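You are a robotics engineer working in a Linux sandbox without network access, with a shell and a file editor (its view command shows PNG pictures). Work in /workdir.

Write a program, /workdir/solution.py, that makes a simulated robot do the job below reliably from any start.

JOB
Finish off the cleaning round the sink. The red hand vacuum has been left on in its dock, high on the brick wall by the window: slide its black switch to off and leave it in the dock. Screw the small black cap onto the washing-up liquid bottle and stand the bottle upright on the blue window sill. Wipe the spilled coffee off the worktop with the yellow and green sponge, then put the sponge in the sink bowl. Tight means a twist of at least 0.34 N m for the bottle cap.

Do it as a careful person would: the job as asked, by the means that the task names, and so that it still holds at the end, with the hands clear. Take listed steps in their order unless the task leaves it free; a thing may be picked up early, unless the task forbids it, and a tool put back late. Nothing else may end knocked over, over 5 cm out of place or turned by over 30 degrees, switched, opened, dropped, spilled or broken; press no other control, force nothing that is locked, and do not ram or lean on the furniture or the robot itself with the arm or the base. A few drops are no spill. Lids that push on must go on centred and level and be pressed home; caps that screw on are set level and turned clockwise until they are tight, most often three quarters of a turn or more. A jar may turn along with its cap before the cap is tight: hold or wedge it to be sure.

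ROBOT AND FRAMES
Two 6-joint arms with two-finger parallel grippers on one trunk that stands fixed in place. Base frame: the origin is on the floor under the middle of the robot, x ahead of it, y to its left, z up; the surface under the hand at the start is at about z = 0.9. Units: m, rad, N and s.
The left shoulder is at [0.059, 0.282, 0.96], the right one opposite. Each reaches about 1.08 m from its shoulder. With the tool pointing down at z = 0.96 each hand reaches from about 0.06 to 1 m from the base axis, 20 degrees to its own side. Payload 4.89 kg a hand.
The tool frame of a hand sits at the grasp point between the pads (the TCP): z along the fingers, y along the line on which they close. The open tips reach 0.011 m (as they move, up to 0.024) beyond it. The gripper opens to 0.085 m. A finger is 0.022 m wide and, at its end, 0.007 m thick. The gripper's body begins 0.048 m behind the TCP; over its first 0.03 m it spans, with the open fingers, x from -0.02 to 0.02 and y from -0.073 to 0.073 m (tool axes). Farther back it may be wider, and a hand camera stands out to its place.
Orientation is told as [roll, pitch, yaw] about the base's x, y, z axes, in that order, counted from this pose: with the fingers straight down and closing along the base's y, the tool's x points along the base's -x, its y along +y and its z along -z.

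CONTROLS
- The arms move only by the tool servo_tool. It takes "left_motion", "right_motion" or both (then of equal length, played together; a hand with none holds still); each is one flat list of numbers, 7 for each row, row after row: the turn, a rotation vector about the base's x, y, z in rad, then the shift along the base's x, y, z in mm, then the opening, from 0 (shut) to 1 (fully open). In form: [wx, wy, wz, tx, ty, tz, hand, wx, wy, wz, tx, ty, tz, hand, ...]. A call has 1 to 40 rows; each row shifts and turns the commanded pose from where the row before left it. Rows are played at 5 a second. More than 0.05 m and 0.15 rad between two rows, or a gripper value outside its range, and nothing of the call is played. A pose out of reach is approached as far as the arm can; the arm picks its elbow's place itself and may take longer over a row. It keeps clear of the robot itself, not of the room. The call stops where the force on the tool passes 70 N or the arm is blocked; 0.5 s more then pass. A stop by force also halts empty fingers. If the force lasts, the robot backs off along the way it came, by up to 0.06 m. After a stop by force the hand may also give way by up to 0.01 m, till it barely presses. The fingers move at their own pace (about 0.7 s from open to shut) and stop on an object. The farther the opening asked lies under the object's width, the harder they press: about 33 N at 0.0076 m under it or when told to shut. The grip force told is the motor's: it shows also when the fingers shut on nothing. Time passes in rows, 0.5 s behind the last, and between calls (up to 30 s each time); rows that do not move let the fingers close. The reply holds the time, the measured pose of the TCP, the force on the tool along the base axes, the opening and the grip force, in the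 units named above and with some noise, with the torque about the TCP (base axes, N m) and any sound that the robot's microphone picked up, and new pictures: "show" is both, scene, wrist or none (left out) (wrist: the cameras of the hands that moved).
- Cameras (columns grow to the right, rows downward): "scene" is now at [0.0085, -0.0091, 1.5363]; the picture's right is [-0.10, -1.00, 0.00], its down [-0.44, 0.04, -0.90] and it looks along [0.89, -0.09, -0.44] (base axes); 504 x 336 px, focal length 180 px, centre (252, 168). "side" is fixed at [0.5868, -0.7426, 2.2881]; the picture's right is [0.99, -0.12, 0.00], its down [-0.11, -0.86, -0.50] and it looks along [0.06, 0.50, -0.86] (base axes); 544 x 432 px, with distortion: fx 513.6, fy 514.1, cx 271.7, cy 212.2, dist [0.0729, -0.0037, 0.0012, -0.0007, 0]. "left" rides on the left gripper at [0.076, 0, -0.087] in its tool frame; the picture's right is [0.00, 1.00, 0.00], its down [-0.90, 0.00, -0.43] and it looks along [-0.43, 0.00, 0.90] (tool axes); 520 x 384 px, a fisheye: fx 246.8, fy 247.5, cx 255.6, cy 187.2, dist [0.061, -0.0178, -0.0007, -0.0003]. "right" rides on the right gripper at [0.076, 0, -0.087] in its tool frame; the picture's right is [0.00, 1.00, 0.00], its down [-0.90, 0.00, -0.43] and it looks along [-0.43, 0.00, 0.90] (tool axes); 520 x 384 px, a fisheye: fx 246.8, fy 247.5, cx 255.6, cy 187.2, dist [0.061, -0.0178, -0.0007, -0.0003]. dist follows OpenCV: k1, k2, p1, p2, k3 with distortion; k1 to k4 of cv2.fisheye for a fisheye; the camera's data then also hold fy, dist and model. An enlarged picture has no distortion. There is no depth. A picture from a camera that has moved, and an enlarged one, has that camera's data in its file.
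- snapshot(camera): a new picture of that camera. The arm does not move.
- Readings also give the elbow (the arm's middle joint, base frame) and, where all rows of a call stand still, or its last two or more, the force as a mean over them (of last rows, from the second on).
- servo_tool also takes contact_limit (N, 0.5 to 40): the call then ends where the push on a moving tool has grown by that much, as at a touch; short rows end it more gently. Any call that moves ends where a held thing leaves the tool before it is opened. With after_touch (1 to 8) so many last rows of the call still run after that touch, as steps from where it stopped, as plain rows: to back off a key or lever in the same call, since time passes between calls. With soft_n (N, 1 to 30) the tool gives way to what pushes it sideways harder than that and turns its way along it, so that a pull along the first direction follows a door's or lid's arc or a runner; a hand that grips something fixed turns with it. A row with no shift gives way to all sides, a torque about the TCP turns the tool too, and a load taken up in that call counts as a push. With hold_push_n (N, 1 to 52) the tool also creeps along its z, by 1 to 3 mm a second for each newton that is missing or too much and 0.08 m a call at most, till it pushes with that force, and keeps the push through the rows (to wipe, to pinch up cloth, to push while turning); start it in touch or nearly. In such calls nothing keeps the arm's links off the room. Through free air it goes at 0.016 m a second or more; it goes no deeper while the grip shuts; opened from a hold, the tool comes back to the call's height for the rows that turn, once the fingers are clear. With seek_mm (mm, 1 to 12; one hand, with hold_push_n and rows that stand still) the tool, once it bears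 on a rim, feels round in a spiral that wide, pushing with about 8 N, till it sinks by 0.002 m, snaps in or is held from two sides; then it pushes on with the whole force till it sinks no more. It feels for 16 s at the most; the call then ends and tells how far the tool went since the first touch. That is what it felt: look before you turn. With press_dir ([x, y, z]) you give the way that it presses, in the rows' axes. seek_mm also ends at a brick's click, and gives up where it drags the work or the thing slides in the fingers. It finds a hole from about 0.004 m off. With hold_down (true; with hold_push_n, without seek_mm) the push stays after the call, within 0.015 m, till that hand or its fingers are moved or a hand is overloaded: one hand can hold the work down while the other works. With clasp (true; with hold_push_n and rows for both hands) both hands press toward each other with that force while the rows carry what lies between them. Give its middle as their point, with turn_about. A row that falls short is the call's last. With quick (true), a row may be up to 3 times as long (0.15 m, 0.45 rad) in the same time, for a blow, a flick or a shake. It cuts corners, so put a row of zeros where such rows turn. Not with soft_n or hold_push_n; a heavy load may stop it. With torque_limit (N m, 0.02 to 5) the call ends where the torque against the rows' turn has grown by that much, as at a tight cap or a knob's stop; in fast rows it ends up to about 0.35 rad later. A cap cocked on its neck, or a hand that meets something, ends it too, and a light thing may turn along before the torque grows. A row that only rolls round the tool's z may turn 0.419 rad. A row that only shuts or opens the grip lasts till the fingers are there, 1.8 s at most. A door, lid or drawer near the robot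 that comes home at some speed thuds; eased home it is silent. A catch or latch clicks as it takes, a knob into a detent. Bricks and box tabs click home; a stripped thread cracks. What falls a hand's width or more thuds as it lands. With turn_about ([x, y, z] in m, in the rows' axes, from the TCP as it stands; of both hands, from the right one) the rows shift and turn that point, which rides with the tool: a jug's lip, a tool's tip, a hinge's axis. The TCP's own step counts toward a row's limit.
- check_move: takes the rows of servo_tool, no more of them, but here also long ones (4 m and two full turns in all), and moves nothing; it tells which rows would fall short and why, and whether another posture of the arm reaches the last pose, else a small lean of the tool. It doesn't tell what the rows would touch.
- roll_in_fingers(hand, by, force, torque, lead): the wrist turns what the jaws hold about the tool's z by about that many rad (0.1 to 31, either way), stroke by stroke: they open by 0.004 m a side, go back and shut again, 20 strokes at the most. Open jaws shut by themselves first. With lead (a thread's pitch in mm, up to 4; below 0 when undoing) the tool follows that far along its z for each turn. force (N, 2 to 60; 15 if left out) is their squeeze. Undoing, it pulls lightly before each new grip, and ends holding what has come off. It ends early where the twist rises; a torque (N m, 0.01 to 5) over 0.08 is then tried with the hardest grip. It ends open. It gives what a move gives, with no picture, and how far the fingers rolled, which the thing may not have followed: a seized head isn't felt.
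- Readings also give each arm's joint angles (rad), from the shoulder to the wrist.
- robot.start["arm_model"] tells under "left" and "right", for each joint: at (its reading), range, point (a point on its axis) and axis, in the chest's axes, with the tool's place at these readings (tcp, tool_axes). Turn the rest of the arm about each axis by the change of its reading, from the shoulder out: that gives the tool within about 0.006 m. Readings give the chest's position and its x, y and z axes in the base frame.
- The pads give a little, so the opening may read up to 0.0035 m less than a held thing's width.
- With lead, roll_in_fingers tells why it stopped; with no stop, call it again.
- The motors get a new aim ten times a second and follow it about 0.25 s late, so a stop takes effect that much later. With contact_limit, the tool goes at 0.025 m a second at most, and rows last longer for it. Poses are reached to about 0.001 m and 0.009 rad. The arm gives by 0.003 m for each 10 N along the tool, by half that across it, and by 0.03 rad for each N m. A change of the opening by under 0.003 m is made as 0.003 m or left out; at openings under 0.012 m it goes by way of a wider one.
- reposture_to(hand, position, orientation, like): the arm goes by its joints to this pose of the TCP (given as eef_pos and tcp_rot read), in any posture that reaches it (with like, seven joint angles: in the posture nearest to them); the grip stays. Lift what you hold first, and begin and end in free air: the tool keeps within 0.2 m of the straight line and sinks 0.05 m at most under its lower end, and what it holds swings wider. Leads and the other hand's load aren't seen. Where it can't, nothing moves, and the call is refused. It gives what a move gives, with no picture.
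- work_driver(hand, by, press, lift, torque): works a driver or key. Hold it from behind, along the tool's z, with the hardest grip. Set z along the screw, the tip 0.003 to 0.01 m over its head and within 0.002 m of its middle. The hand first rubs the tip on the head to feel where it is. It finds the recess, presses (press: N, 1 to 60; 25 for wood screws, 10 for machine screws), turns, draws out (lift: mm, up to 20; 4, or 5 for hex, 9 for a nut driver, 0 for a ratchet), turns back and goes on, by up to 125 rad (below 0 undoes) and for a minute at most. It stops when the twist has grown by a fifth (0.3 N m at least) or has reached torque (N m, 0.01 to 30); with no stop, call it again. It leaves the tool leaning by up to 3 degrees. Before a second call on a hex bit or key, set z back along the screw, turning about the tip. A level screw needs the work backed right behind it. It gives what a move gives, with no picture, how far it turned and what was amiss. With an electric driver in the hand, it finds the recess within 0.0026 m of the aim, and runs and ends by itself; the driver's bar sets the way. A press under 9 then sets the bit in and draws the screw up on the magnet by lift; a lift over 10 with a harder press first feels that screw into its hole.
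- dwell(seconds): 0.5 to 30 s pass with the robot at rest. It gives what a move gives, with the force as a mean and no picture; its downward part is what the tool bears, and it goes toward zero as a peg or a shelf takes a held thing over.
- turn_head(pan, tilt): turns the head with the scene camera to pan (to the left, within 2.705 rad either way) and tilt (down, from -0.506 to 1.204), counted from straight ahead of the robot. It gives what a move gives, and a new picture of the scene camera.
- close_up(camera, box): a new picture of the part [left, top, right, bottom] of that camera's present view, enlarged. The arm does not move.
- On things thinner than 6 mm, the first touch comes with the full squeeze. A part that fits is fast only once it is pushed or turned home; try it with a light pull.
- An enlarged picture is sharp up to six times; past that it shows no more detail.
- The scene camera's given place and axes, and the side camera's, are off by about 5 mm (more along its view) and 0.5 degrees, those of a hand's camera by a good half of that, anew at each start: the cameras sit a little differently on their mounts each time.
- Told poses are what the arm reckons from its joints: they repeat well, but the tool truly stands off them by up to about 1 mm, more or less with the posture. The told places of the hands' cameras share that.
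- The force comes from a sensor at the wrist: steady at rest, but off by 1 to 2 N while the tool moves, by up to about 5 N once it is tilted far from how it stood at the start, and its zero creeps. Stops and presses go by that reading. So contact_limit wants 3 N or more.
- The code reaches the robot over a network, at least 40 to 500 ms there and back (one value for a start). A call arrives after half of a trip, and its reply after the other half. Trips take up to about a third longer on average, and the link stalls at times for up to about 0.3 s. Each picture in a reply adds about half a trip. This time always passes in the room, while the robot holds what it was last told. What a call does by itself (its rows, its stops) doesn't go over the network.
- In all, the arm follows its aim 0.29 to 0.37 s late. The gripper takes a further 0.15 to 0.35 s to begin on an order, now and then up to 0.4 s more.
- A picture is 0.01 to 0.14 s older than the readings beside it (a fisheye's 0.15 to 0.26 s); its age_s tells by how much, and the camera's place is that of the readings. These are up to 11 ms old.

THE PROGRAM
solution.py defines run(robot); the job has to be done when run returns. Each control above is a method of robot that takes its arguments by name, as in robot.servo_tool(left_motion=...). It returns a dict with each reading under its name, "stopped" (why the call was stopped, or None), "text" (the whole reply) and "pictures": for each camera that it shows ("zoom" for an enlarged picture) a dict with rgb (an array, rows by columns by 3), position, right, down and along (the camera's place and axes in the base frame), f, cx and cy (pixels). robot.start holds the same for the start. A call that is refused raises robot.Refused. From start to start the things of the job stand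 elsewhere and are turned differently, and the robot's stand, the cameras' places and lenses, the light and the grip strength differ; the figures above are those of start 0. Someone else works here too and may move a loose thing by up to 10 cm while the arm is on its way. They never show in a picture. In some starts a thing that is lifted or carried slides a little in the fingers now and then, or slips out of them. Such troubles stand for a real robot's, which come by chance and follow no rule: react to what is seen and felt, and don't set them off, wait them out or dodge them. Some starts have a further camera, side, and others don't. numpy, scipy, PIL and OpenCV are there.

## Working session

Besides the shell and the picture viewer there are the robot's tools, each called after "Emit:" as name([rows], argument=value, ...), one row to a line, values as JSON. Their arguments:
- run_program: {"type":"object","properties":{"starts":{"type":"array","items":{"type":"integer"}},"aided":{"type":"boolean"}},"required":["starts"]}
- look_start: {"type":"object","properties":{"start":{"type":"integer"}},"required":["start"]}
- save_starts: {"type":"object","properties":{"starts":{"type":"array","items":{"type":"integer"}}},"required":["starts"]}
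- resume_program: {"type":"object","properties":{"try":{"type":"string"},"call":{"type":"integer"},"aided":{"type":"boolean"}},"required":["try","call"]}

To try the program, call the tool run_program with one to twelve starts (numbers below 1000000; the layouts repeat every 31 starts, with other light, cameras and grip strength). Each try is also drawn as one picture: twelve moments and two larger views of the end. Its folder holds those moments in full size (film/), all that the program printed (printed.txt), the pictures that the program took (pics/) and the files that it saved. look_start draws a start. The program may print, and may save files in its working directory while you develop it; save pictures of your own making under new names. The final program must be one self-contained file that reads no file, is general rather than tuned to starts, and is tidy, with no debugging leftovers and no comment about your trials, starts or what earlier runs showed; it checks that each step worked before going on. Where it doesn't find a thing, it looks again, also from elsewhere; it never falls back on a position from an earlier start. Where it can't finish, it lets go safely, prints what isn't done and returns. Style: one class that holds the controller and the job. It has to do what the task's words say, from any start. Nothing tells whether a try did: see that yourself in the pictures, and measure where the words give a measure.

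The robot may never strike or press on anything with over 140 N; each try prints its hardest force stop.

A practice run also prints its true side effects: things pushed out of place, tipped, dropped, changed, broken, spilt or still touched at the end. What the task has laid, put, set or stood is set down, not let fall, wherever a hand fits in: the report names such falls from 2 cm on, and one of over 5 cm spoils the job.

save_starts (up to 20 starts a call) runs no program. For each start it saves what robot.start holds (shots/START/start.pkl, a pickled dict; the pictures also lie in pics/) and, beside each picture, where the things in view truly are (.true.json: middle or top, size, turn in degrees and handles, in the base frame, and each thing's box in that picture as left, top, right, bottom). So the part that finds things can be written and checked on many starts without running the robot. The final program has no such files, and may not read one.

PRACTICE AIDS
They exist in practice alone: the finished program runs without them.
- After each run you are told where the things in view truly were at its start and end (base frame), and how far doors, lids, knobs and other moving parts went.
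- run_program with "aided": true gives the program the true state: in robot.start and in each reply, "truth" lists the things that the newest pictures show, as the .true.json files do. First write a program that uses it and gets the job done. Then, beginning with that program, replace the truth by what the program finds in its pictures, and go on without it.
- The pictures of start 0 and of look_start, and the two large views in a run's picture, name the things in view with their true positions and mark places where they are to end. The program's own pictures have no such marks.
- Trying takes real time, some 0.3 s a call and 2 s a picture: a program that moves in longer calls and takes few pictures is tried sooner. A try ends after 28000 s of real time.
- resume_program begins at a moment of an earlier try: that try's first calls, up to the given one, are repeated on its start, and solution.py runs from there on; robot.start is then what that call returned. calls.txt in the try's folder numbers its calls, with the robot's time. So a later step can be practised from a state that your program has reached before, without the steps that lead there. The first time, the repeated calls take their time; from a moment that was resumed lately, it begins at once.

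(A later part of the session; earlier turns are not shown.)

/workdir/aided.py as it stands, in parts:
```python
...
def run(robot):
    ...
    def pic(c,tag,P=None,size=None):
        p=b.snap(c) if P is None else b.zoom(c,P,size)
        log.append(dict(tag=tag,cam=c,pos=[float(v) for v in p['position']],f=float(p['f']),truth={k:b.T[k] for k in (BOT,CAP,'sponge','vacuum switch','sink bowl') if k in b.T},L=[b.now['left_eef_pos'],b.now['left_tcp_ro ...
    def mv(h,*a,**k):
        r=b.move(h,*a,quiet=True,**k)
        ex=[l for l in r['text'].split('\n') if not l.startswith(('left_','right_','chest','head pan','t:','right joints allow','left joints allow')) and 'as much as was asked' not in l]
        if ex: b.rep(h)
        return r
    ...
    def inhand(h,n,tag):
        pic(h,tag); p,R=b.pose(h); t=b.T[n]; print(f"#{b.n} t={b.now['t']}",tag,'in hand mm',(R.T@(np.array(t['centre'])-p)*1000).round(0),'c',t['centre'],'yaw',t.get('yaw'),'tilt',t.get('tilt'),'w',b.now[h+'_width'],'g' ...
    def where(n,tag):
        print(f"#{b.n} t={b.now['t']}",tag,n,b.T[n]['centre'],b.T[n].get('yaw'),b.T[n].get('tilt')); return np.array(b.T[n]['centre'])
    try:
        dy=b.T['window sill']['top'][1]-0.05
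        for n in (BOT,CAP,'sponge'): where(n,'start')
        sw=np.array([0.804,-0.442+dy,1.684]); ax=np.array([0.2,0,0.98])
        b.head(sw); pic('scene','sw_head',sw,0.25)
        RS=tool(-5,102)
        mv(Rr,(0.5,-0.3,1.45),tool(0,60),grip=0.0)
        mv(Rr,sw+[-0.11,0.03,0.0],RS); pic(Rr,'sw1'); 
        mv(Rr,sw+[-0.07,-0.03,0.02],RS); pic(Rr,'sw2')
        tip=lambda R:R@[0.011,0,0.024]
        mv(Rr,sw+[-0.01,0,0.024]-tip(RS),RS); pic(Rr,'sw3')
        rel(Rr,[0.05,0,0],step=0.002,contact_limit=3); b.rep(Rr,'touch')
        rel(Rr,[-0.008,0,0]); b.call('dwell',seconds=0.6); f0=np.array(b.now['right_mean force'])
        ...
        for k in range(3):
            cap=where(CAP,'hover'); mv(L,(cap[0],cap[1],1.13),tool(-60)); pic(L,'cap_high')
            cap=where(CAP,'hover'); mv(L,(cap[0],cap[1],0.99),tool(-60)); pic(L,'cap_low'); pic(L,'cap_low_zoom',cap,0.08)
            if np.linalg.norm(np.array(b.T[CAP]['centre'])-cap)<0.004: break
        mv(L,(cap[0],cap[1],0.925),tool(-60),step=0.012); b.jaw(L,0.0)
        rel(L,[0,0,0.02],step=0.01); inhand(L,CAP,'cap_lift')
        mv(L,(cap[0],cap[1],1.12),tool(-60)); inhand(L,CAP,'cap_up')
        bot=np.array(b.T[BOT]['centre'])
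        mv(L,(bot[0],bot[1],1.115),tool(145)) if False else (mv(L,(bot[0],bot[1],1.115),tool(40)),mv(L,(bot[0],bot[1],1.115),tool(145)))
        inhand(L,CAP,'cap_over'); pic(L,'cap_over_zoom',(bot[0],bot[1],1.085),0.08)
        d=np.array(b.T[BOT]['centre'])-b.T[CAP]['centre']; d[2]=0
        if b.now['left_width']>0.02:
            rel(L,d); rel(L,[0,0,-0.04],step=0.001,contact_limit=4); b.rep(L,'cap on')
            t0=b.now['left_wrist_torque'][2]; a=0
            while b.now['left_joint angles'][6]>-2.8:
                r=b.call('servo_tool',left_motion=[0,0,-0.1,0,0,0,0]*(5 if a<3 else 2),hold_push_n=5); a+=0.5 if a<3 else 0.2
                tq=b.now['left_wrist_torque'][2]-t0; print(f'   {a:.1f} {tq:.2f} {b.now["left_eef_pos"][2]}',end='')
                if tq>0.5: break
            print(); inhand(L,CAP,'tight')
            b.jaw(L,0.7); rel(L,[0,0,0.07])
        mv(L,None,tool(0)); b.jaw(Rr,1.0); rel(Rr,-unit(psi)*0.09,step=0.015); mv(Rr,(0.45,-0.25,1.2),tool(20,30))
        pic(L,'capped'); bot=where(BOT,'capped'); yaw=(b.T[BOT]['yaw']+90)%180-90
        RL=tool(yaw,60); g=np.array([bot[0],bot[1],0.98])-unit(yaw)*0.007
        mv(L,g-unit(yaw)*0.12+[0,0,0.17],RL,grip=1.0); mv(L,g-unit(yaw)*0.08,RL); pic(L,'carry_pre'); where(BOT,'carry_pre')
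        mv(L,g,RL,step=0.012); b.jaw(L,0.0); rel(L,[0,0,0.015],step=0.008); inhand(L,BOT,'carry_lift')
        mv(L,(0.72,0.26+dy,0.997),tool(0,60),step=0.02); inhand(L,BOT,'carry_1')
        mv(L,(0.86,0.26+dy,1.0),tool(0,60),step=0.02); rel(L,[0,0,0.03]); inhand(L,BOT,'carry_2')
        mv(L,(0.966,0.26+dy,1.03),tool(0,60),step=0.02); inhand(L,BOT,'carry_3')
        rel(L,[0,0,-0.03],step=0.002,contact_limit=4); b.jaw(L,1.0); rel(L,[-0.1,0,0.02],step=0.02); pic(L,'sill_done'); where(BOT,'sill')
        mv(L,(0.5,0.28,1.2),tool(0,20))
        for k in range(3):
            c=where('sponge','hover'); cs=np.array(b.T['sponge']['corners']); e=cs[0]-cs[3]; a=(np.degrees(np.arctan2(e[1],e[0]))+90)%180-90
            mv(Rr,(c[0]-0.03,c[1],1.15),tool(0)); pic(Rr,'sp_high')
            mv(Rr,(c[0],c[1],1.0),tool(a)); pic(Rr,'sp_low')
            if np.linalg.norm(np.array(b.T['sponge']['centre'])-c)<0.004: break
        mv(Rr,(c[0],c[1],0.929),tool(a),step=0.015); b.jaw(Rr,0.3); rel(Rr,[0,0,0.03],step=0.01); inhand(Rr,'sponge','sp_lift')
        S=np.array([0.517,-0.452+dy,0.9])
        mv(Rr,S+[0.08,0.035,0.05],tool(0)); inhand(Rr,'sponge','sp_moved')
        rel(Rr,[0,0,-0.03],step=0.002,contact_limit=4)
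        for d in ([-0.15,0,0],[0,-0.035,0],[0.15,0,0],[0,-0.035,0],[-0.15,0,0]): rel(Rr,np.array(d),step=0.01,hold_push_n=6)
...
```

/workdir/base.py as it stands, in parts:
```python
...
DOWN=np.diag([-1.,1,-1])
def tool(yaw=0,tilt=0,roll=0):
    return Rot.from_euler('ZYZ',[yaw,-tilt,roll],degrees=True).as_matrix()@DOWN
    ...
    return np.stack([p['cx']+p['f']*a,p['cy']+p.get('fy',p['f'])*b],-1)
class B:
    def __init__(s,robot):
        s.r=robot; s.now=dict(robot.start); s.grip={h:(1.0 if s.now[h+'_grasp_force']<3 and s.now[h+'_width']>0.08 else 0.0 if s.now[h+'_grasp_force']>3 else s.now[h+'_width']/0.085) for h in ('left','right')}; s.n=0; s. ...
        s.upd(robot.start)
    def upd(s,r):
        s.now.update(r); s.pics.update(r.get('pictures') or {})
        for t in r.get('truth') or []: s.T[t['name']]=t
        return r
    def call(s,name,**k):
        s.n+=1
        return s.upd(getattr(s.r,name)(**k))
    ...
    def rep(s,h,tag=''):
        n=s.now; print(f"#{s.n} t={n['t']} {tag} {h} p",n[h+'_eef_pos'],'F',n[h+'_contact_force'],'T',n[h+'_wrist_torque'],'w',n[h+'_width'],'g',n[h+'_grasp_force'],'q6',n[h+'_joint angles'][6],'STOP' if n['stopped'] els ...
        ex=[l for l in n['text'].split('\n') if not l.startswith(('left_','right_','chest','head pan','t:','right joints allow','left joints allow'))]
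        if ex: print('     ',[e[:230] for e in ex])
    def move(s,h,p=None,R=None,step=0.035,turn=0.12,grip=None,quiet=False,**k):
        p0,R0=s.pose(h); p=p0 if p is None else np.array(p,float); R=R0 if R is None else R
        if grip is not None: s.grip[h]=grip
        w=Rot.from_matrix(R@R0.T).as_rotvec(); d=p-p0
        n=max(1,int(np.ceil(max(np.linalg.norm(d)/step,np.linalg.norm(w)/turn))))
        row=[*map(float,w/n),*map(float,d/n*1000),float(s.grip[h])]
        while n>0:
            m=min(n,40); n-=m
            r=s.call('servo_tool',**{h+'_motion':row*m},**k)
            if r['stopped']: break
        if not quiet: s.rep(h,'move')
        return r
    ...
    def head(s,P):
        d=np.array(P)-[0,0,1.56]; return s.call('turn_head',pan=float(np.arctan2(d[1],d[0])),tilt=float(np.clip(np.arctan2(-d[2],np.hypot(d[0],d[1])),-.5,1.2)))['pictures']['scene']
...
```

View /workdir/start0/pics/000_scene.png

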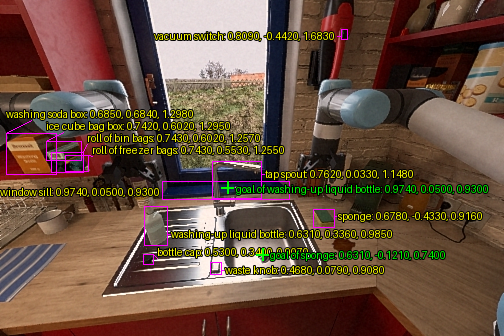

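```bash
cd /workdir && cat tab.py && python3 tab.py | head -50; cat shots/0/pics/000_left.true.json | head -c 2500
```

```text
import json,glob,pickle,sys
import numpy as np
for s in range(31):
    T={}
    for f in glob.glob(f'shots/{s}/pics/*.true.json'):
        for t in json.load(open(f))['things']: T[t['name']]=t
    if not T: continue
    st=pickle.load(open(f'shots/{s}/start.pkl','rb'))
    g=lambda n,k:T.get(n,{}).get(k)
    print(s,'side' if 'side' in st['pictures'] else '    ','sw',g('vacuum switch','handles'),g('vacuum switch','axis'),g('vacuum switch','now'),g('vacuum switch','shut_open'),'| bot',g('washing-up liquid bottle','centre'),g('washing-up liquid bottle','size'),g('washing-up liquid bottle','yaw'),'| cap',g('bottle cap','centre'),g('bottle cap','size'))
    print('       sill',g('window sill','top'),g('window sill','size'),g('window sill','yaw'),'sink',g('sink bowl','top'),'sponge',g('sponge','centre'),g('sponge','top_z'),'tap',g('tap spout','handles'),g('tap spout','now'), 'L',st['left_eef_pos'],'R',st['right_eef_pos'],st['head pan, tilt'])
0 side sw [[0.804, -0.442, 1.684]] [0.2, 0.0, 0.98] 0.009 [0.0, 0.009] | bot [0.631, 0.336, 0.985] [0.068, 0.042, 0.176] 134.0 | cap [0.53, 0.34, 0.907] [0.029, 0.029, 0.02]
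       sill [0.974, 0.05, 0.93] [0.66, 0.06] -90.0 sink [0.631, -0.121, 0.74] sponge [0.678, -0.433, 0.916] 0.932 tap [[0.723, -0.062, 1.189]] 0.0 L [0.5125, 0.2826, 1.23] R [0.5126, -0.2818, 1.2297] [-0.096, 0.456]
1 side sw [[0.804, -0.442, 1.684]] [0.2, 0.0, 0.98] 0.009 [0.0, 0.009] | bot [0.692, 0.383, 0.985] [0.068, 0.042, 0.176] 104.0 | cap [0.53, 0.34, 0.907] [0.029, 0.029, 0.02]
       sill [0.974, 0.05, 0.93] [0.66, 0.06] -90.0 sink [0.631, -0.121, 0.74] sponge [0.666, -0.391, 0.917] 0.933 tap [[0.723, -0.062, 1.189]] 0.0 L [0.5128, 0.2817, 1.2294] R [0.513, -0.2822, 1.2296] [-0.054, 0.447]
2 side sw [[0.804, -0.492, 1.684]] [0.2, 0.0, 0.98] 0.009 [0.0, 0.009] | bot [0.598, 0.063, 0.986] [0.068, 0.042, 0.176] 36.0 | cap [0.53, 0.29, 0.907] [0.029, 0.029, 0.02]
       sill [0.974, 0.0, 0.93] [0.66, 0.06] -90.0 sink [0.631, -0.171, 0.74] sponge [0.657, -0.446, 0.916] 0.932 tap [[0.723, -0.112, 1.189]] 0.0 L [0.5131, 0.282, 1.2299] R [0.5124, -0.2814, 1.2298] [-0.237, 0.449]
3 side sw [[0.804, -0.492, 1.684]] [0.2, 0.0, 0.98] 0.009 [0.0, 0.009] | bot [0.625, 0.288, 0.985] [0.068, 0.042, 0.176] 24.0 | cap [0.53, 0.29, 0.907] [0.029, 0.029, 0.02]
       sill [0.974, 0.0, 0.93] [0.66, 0.06] -90.0 sink [0.631, -0.171, 0.74] sponge [0.763, -0.46, 0.916] 0.932 tap [[0.723, -0.112, 1.189]] 0.0 L [0.5129, 0.282, 1.2291] R [0.5129, -0.282, 1.2292] [-0.084, 0.454]
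4 side sw [[0.804, -0.492, 1.684]] [0.2, 0.0, 0.98] 0.009 [0.0, 0.009] | bot [0.713, 0.271, 0.985] [0.068, 0.042, 0.176] 122.0 | cap [0.53, 0.29, 0.907] [0.029, 0.029, 0.02]
       sill [0.974, 0.0, 0.93] [0.66, 0.06] -90.0 sink [0.631, -0.171, 0.74] sponge [0.639, -0.577, 0.916] 0.932 tap [[0.723, -0.112, 1.189]] 0.0 L [0.5125, 0.2827, 1.2301] R [0.5126, -0.2817, 1.2296] [-0.134, 0.461]
5 side sw [[0.804, -0.442, 1.684]] [0.2, 0.0, 0.98] 0.009 [0.0, 0.009] | bot [0.605, 0.272, 0.985] [0.068, 0.042, 0.176] -49.0 | cap [0.53, 0.34, 0.907] [0.029, 0.029, 0.02]
       sill [0.974, 0.05, 0.93] [0.66, 0.06] -90.0 sink [0.631, -0.121, 0.74] sponge [0.715, -0.455, 0.916] 0.932 tap [[0.723, -0.062, 1.189]] 0.0 L [0.5125, 0.2819, 1.2297] R [0.5134, -0.282, 1.2298] [-0.075, 0.431]
6 side sw [[0.804, -0.492, 1.684]] [0.2, 0.0, 0.98] 0.009 [0.0, 0.009] | bot [0.698, 0.232, 0.985] [0.068, 0.042, 0.176] 46.0 | cap [0.53, 0.29, 0.907] [0.029, 0.029, 0.02]
       sill [0.974, 0.0, 0.93] [0.66, 0.06] -90.0 sink [0.631, -0.171, 0.74] sponge [0.713, -0.439, 0.917] 0.934 tap [[0.723, -0.112, 1.189]] 0.0 L [0.5129, 0.2813, 1.2302] R [0.5126, -0.2819, 1.2297] [-0.15, 0.435]
7 side sw [[0.804, -0.442, 1.684]] [0.2, 0.0, 0.98] 0.009 [0.0, 0.009] | bot [0.647, 0.372, 0.985] [0.068, 0.042, 0.176] -115.0 | cap [0.53, 0.34, 0.907] [0.029, 0.029, 0.02]
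       sill [0.974, 0.05, 0.93] [0.66, 0.06] -90.0 sink [0.631, -0.121, 0.74] sponge [0.716, -0.492, 0.916] 0.932 tap [[0.723, -0.062, 1.189]] 0.0 L [0.5131, 0.2825, 1.2295] R [0.513, -0.2819, 1.2295] [-0.035, 0.435]
8 side sw [[0.804, -0.442, 1.684]] [0.2, 0.0, 0.98] 0.009 [0.0, 0.009] | bot [0.548, 0.131, 0.985] [0.068, 0.042, 0.176] 95.0 | cap [0.53, 0.34, 0.907] [0.029, 0.029, 0.02]
       sill [0.974, 0.05, 0.93] [0.66, 0.06] -90.0 sink [0.631, -0.121, 0.74] sponge [0.709, -0.433, 0.916] 0.932 tap [[0.723, -0.062, 1.189]] 0.0 L [0.5131, 0.2819, 1.2297] R [0.513, -0.2818, 1.2294] [-0.164, 0.428]
9 side sw [[0.804, -0.442, 1.684]] [0.2, 0.0, 0.98] 0.009 [0.0, 0.009] | bot [0.502, 0.283, 0.985] [0.068, 0.042, 0.176] 18.0 | cap [0.53, 0.34, 0.907] [0.029, 0.029, 0.02]
       sill [0.974, 0.05, 0.93] [0.66, 0.06] -90.0 sink [0.631, -0.121, 0.74] sponge [0.634, -0.499, 0.916] 0.932 tap [[0.723, -0.062, 1.189]] 0.0 L [0.5126, 0.2818, 1.2295] R [0.513, -0.2822, 1.2297] [-0.04, 0.454]
10 side sw [[0.804, -0.442, 1.684]] [0.2, 0.0, 0.98] 0.009 [0.0, 0.009] | bot [0.521, 0.186, 0.985] [0.068, 0.042, 0.176] -107.0 | cap [0.53, 0.34, 0.907] [0.029, 0.029, 0.02]
       sill [0.974, 0.05, 0.93] [0.66, 0.06] -90.0 sink [0.631, -0.121, 0.74] sponge [0.75, -0.39, 0.916] 0.932 tap [[0.723, -0.062, 1.189]] 0.0 L [0.5128, 0.2819, 1.2297] R [0.5129, -0.2827, 1.2296] [-0.188, 0.414]
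11 side sw [[0.804, -0.492, 1.684]] [0.2, 0.0, 0.98] 0.009 [0.0, 0.009] | bot [0.586, 0.098, 0.985] [0.068, 0.042, 0.176] 19.0 | cap [0.53, 0.29, 0.907] [0.029, 0.029, 0.02]
       sill [0.974, 0.0, 0.93] [0.66, 0.06] -90.0 sink [0.631, -0.171, 0.74] sponge [0.672, -0.474, 0.916] 0.932 tap [[0.723, -0.112, 1.189]] 0.0 L [0.5128, 0.282, 1.2291] R [0.5126, -0.2818, 1.2296] [-0.122, 0.457]
12 side sw [[0.804, -0.442, 1.684]] [0.2, 0.0, 0.98] 0.009 [0.0, 0.009] | bot [0.697, 0.307, 0.985] [0.068, 0.042, 0.176] 150.0 | cap [0.53, 0.34, 0.907] [0.029, 0.029, 0.02]
       sill [0.974, 0.05, 0.93] [0.66, 0.06] -90.0 sink [0.631, -0.121, 0.74] sponge [0.654, -0.406, 0.916] 0.932 tap [[0.723, -0.062, 1.189]] 0.0 L [0.513, 0.282, 1.2294] R [0.5129, -0.2826, 1.2296] [-0.162, 0.433]
13 side sw [[0.804, -0.442, 1.684]] [0.2, 0.0, 0.98] 0.009 [0.0, 0.009] | bot [0.735, 0.172, 0.985] [0.068, 0.042, 0.176] 58.0 | cap [0.53, 0.34, 0.907] [0.029, 0.029, 0.02]
       sill [0.974, 0.05, 0.93] [0.66, 0.06] -90.0 sink [0.631, -0.121, 0.74] sponge [0.719, -0.403, 0.916] 0.932 tap [[0.723, -0.062, 1.189]] 0.0 L [0.5128, 0.2826, 1.2303] R [0.5129, -0.2824, 1.2293] [-0.117, 0.457]
14 side sw [[0.804, -0.442, 1.684]] [0.2, 0.0, 0.98] 0.009 [0.0, 0.009] | bot [0.455, 0.202, 0.985] [0.068, 0.042, 0.176] -76.0 | cap [0.53, 0.34, 0.907] [0.029, 0.029, 0.02]
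       sill [0.974, 0.05, 0.93] [0.66, 0.06] -90.0 sink [0.631, -0.121, 0.74] sponge [0.721, -0.502, 0.916] 0.932 tap [[0.723, -0.062, 1.189]] 0.0 L [0.5122, 0.2817, 1.2296] R [0.5126, -0.2823, 1.2298] [-0.141, 0.421]
15 side sw [[0.804, -0.442, 1.684]] [0.2, 0.0, 0.98] 0.009 [0.0, 0.009] | bot [0.541, 0.231, 0.985] [0.068, 0.042, 0.176] 22.0 | cap [0.53, 0.34, 0.907] [0.029, 0.029, 0.02]
       sill [0.974, 0.05, 0.93] [0.66, 0.06] -90.0 sink [0.631, -0.121, 0.74] sponge [0.742, -0.384, 0.916] 0.932 tap [[0.723, -0.062, 1.189]] 0.0 L [0.5127, 0.2819, 1.2294] R [0.5128, -0.2821, 1.2298] [-0.058, 0.456]
16 side sw [[0.804, -0.442, 1.684]] [0.2, 0.0, 0.98] 0.009 [0.0, 0.009] | bot [0.495, 0.2, 0.985] [0.068, 0.042, 0.176] 52.0 | cap [0.53, 0.34, 0.907] [0.029, 0.029, 0.02]
       sill [0.974, 0.05, 0.93] [0.66, 0.06] -90.0 sink [0.631, -0.121, 0.74] sponge [0.698, -0.421, 0.916] 0.932 tap [[0.723, -0.062, 1.189]] 0.0 L [0.5127, 0.2819, 1.2295] R [0.5129, -0.2822, 1.2303] [-0.162, 0.449]
17 side sw [[0.804, -0.442, 1.684]] [0.2, 0.0, 0.98] 0.009 [0.0, 0.009] | bot [0.718, 0.321, 0.985] [0.068, 0.042, 0.176] -160.0 | cap [0.53, 0.34, 0.907] [0.029, 0.029, 0.02]
       sill [0.974, 0.05, 0.93] [0.66, 0.06] -90.0 sink [0.631, -0.121, 0.74] sponge [0.714, -0.496, 0.916] 0.932 tap [[0.723, -0.062, 1.189]] 0.0 L [0.5128, 0.2817, 1.2301] R [0.513, -0.2822, 1.2293] [-0.073, 0.454]
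18 side sw [[0.804, -0.442, 1.684]] [0.2, 0.0, 0.98] 0.009 [0.0, 0.009] | bot [0.691, 0.193, 0.985] [0.068, 0.042, 0.176] 171.0 | cap [0.53, 0.34, 0.907] [0.029, 0.029, 0.02]
       sill [0.974, 0.05, 0.93] [0.66, 0.06] -90.0 sink [0.631, -0.121, 0.74] sponge [0.647, -0.494, 0.916] 0.932 tap [[0.723, -0.062, 1.189]] 0.0 L [0.5127, 0.2821, 1.2296] R [0.5127, -0.2821, 1.2299] [-0.113, 0.442]
19 side sw [[0.804, -0.442, 1.684]] [0.2, 0.0, 0.98] 0.009 [0.0, 0.009] | bot [0.714, 0.368, 0.985] [0.068, 0.042, 0.176] 23.0 | cap [0.53, 0.34, 0.907] [0.029, 0.029, 0.02]
       sill [0.974, 0.05, 0.93] [0.66, 0.06] -90.0 sink [0.631, -0.121, 0.74] sponge [0.69, -0.511, 0.916] 0.932 tap [[0.723, -0.062, 1.189]] 0.0 L [0.5126, 0.2821, 1.2294] R [0.513, -0.2821, 1.2294] [-0.044, 0.428]
20 side sw [[0.804, -0.442, 1.684]] [0.2, 0.0, 0.98] 0.009 [0.0, 0.009] | bot [0.754, 0.366, 0.986] [0.068, 0.042, 0.176] -67.0 | cap [0.53, 0.34, 0.907] [0.029, 0.029, 0.02]
       sill [0.974, 0.05, 0.93] [0.66, 0.06] -90.0 sink [0.631, -0.121, 0.74] sponge [0.553, -0.561, 0.916] 0.932 tap [[0.723, -0.062, 1.189]] 0.0 L [0.5131, 0.2819, 1.2295] R [0.513, -0.2822, 1.2293] [-0.138, 0.454]
21 side sw [[0.804, -0.442, 1.684]] [0.2, 0.0, 0.98] 0.009 [0.0, 0.009] | bot [0.605, 0.184, 0.985] [0.068, 0.042, 0.176] 79.0 | cap [0.53, 0.34, 0.907] [0.029, 0.029, 0.02]
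       sill [0.974, 0.05, 0.93] [0.66, 0.06] -90.0 sink [0.631, -0.121, 0.74] sponge [0.711, -0.378, 0.916] 0.932 tap [[0.723, -0.062, 1.189]] 0.0 L [0.5129, 0.2819, 1.2294] R [0.5127, -0.2825, 1.2306] [-0.209, 0.443]
22 side sw [[0.804, -0.442, 1.684]] [0.2, 0.0, 0.98] 0.009 [0.0, 0.009] | bot [0.512, 0.195, 0.985] [0.068, 0.042, 0.176] 122.0 | cap [0.53, 0.34, 0.907] [0.029, 0.029, 0.02]
       sill [0.974, 0.05, 0.93] [0.66, 0.06] -90.0 sink [0.631, -0.121, 0.74] sponge [0.71, -0.397, 0.916] 0.932 tap [[0.723, -0.062, 1.189]] 0.0 L [0.5129, 0.2819, 1.2295] R [0.5127, -0.2821, 1.2288] [-0.155, 0.436]
23 side sw [[0.804, -0.442, 1.684]] [0.2, 0.0, 0.98] 0.009 [0.0, 0.009] | bot [0.703, 0.15, 0.985] [0.068, 0.042, 0.176] 50.0 | cap [0.53, 0.34, 0.907] [0.029, 0.029, 0.02]
       sill [0.974, 0.05, 0.93] [0.66, 0.06] -90.0 sink [0.631, -0.121, 0.74] sponge [0.663, -0.512, 0.916] 0.932 tap [[0.723, -0.062, 1.189]] 0.0 L [0.5125, 0.2825, 1.2296] R [0.5128, -0.2824, 1.2293] [-0.147, 0.422]
24 side sw [[0.804, -0.442, 1.684]] [0.2, 0.0, 0.98] 0.009 [0.0, 0.009] | bot [0.74, 0.254, 0.986] [0.068, 0.042, 0.176] 16.0 | cap [0.53, 0.34, 0.907] [0.029, 0.029, 0.02]
       sill [0.974, 0.05, 0.93] [0.66, 0.06] -90.0 sink [0.631, -0.121, 0.74] sponge [0.715, -0.394, 0.916] 0.932 tap [[0.723, -0.062, 1.189]] 0.0 L [0.5132, 0.2816, 1.2297] R [0.5129, -0.282, 1.2295] [-0.147, 0.426]
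{"time_s": 0.0, "things": [{"name": "vacuum switch", "centre": [0.809, -0.442, 1.683], "handles": [[0.804, -0.442, 1.684]], "moves": "slides", "axis": [0.2, 0.0, 0.98], "now": 0.009, "shut_open": [0.0, 0.009]}, {"name": "washing-up liquid bottle", "centre": [0.631, 0.336, 0.985], "size": [0.068, 0.042, 0.176], "yaw": 134.0, "tilt": 0, "foot_top_z": [0.897, 1.073], "box": [269, 170, 315, 249]}, {"name": "window sill", "top": [0.974, 0.05, 0.93], "size": [0.66, 0.06], "yaw": -90.0, "box": [53, 273, 313, 321]}, {"name": "sponge", "centre": [0.678, -0.433, 0.916], "corners": [[0.722, -0.464, 0.903], [0.723, -0.404, 0.917], [0.634, -0.402, 0.929], [0.633, -0.462, 0.903]], "top_z": 0.932, "box": [-12, 184, 16, 220]}, {"name": "sink bowl", "top": [0.631, -0.121, 0.74], "size": [0.27, 0.29], "yaw": -90.0}, {"name": "bottle cap", "centre": [0.53, 0.34, 0.907], "size": [0.029, 0.029, 0.02], "yaw": -90.0, "tilt": 0, "foot_top_z": [0.897, 0.917], "box": [281, 122, 300, 142]}, {"name": "roll of freezer bags", "centre": [0.743, 0.553, 1.255], "size": [0.045, 0.17, 0.045], "yaw": -90.0, "tilt": 0, "foot_top_z": [1.233, 1.278], "box": [459, 310, 532, 394]}, {"name": "tap spout", "centre": [0.762, 0.033, 1.148], "handles": [[0.723, -0.062, 1.189]], "moves": "turns", "axis": [0.0, 0.0, -1.0], "pivot": [0.784, 0.087, 0.985], "now": 0.0, "shut_open": [-15.0, 95.0], "box": [-13, 268, 163, 380]}, {"name": "waste knob", "centre": [0.468, 0.079, 0.908], "handles": [[0.468, 0.079, 0.91]], "moves": "turns", "axis": [0.0, 0.0, 1.0], "pivot": [0.468, 0.079, 0.898], "now": -0.0, "shut_open": [0.0, 70.0], "box": [127, 88, 152, 111]}, {"name": "roll of bin bags", "centre": [0.743, 0.602, 1.257], "size": [0.052, 0.17, 0.048], "yaw": -90.0, "tilt": 0, "foot_top_z": [1.233, 1.281], "box": [479, 310, 532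, 386]}, {"name": "ice cube bag box", "centre": [0.742, 0.602, 1.295], "size": [0.16, 0.052, 0.028], "yaw": 0.0, "tilt": 0, "foot_top_z": [1.281, 1.309], "box": [486, 362, 513, 397]}, {"name": "washing soda box", "centre": [0.685, 0.684, 1.298], "size": [0.09, 0.05, 0.13], "yaw": -90.0, "tilt": 0, "foot_top_z": [1.233, 1.363], "box": [520, 310, 531, 327]}, {"name": "tap lever", "centre": [0.784, -0.007, 1.012], "handles": [[0.784, -0.01, 1.031]], "moves": "turns", "axis": [1.0, 0.0, 0.0], "pivot": [0.784, 0.005, 0.969], "now": 0.0, "shut_open": [0.0, 30.0], "box": [111, 265, 121, 274]}, {"name": "soap pump", "centre": [0.896, 0.496, 1.134], "handles": [[0.9, 0.493, 1.141]], "moves": "slides"
```

```bash
cd /workdir && python3 - <<'E'
s=open('base.py').read()
old=s[s.index("        w=Rot.from_matrix(R@R0.T).as_rotvec(); d=p-p0"):s.index("        if not quiet: s.rep(h,'move')")]
new='''        a0,a1=split(R0),split(R); d=p-p0
        n=max(1,int(np.ceil(max(np.linalg.norm(d)/step,(np.linalg.norm((a1-a0)[:2])+abs(a1-a0)[2])/turn))))
        Rs=[join(a0+(a1-a0)*i/n) for i in range(n+1)]
        rows=[[*map(float,Rot.from_matrix(Rs[i+1]@Rs[i].T).as_rotvec()),*map(float,d/n*1000),float(s.grip[h])] for i in range(n)]
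        for i in range(0,n,40):
            r=s.call('servo_tool',**{h+'_motion':sum(rows[i:i+40],[])},**k)
            if r['stopped']: break
'''
s=s.replace(old,new)
s=s.replace("class B:",'''def split(R):
    z=R[:,2]; ax=np.cross([0,0,-1],z); n=np.linalg.norm(ax); w=ax/n*np.arctan2(n,-z[2]) if n>1e-9 else np.zeros(3)
    T=Rot.from_rotvec(-w).as_matrix()@R@DOWN
    return np.array([w[0],w[1],np.arctan2(T[1,0],T[0,0])])
def join(a): return (Rot.from_rotvec([a[0],a[1],0])*Rot.from_rotvec([0,0,a[2]])).as_matrix()@DOWN
class B:''')
open('base.py','w').write(s)
a=open('aided.py').read()
a=a.replace("e=cs[0]-cs[3];","e=max((cs[0]-cs[3],cs[0]-cs[1]),key=lambda v:np.hypot(v[0],v[1]));")
a=a.replace("        b.head(sw); pic('scene','sw_head',sw,0.25)","        pic('scene','drain_head',(0.6,0.24+dy,0.96),0.42); pic('scene','right_head',(0.62,-0.47+dy,0.9),0.36)\n        b.head(sw); pic('scene','sw_head',sw,0.25)")
a=a.replace("mv(L,(bot[0],bot[1],1.115),tool(145)) if False else (mv(L,(bot[0],bot[1],1.115),tool(40)),mv(L,(bot[0],bot[1],1.115),tool(145)))","mv(L,(bot[0],bot[1],1.115),tool(130))")
a=a.replace("while b.now['left_joint angles'][6]>-2.8:","while b.now['left_joint angles'][6]>-2.8 and a<5.2:")
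a=a.replace("        mv(L,(0.5,0.28,1.2),tool(0,20))","        mv(L,(0.5,0.28,1.2),tool(0,20)); b.head((0.9,0.1+dy,1.0)); pic('scene','sill_head',(0.97,0.26+dy,1.0),0.35)")
open('aided.py','w').write(a)
E
cat base.py aided.py > solution.py; python3 -c "
exec(open('base.py').read())
for t in [(10,30,0),(-5,102,0),(130,0,0),(25,65,10)]:
    R=tool(*t); print(np.degrees(split(R)).round(1), np.abs(join(split(R))-R).max())
"
```

```text
[  5.2 -29.5  10. ] 1.1102230246251565e-16
[  -8.9 -101.6   -5. ] 2.220446049250313e-16
[  0.   0. 130.] 0.0
[ 27.5 -58.9  35. ] 3.3306690738754696e-16
```

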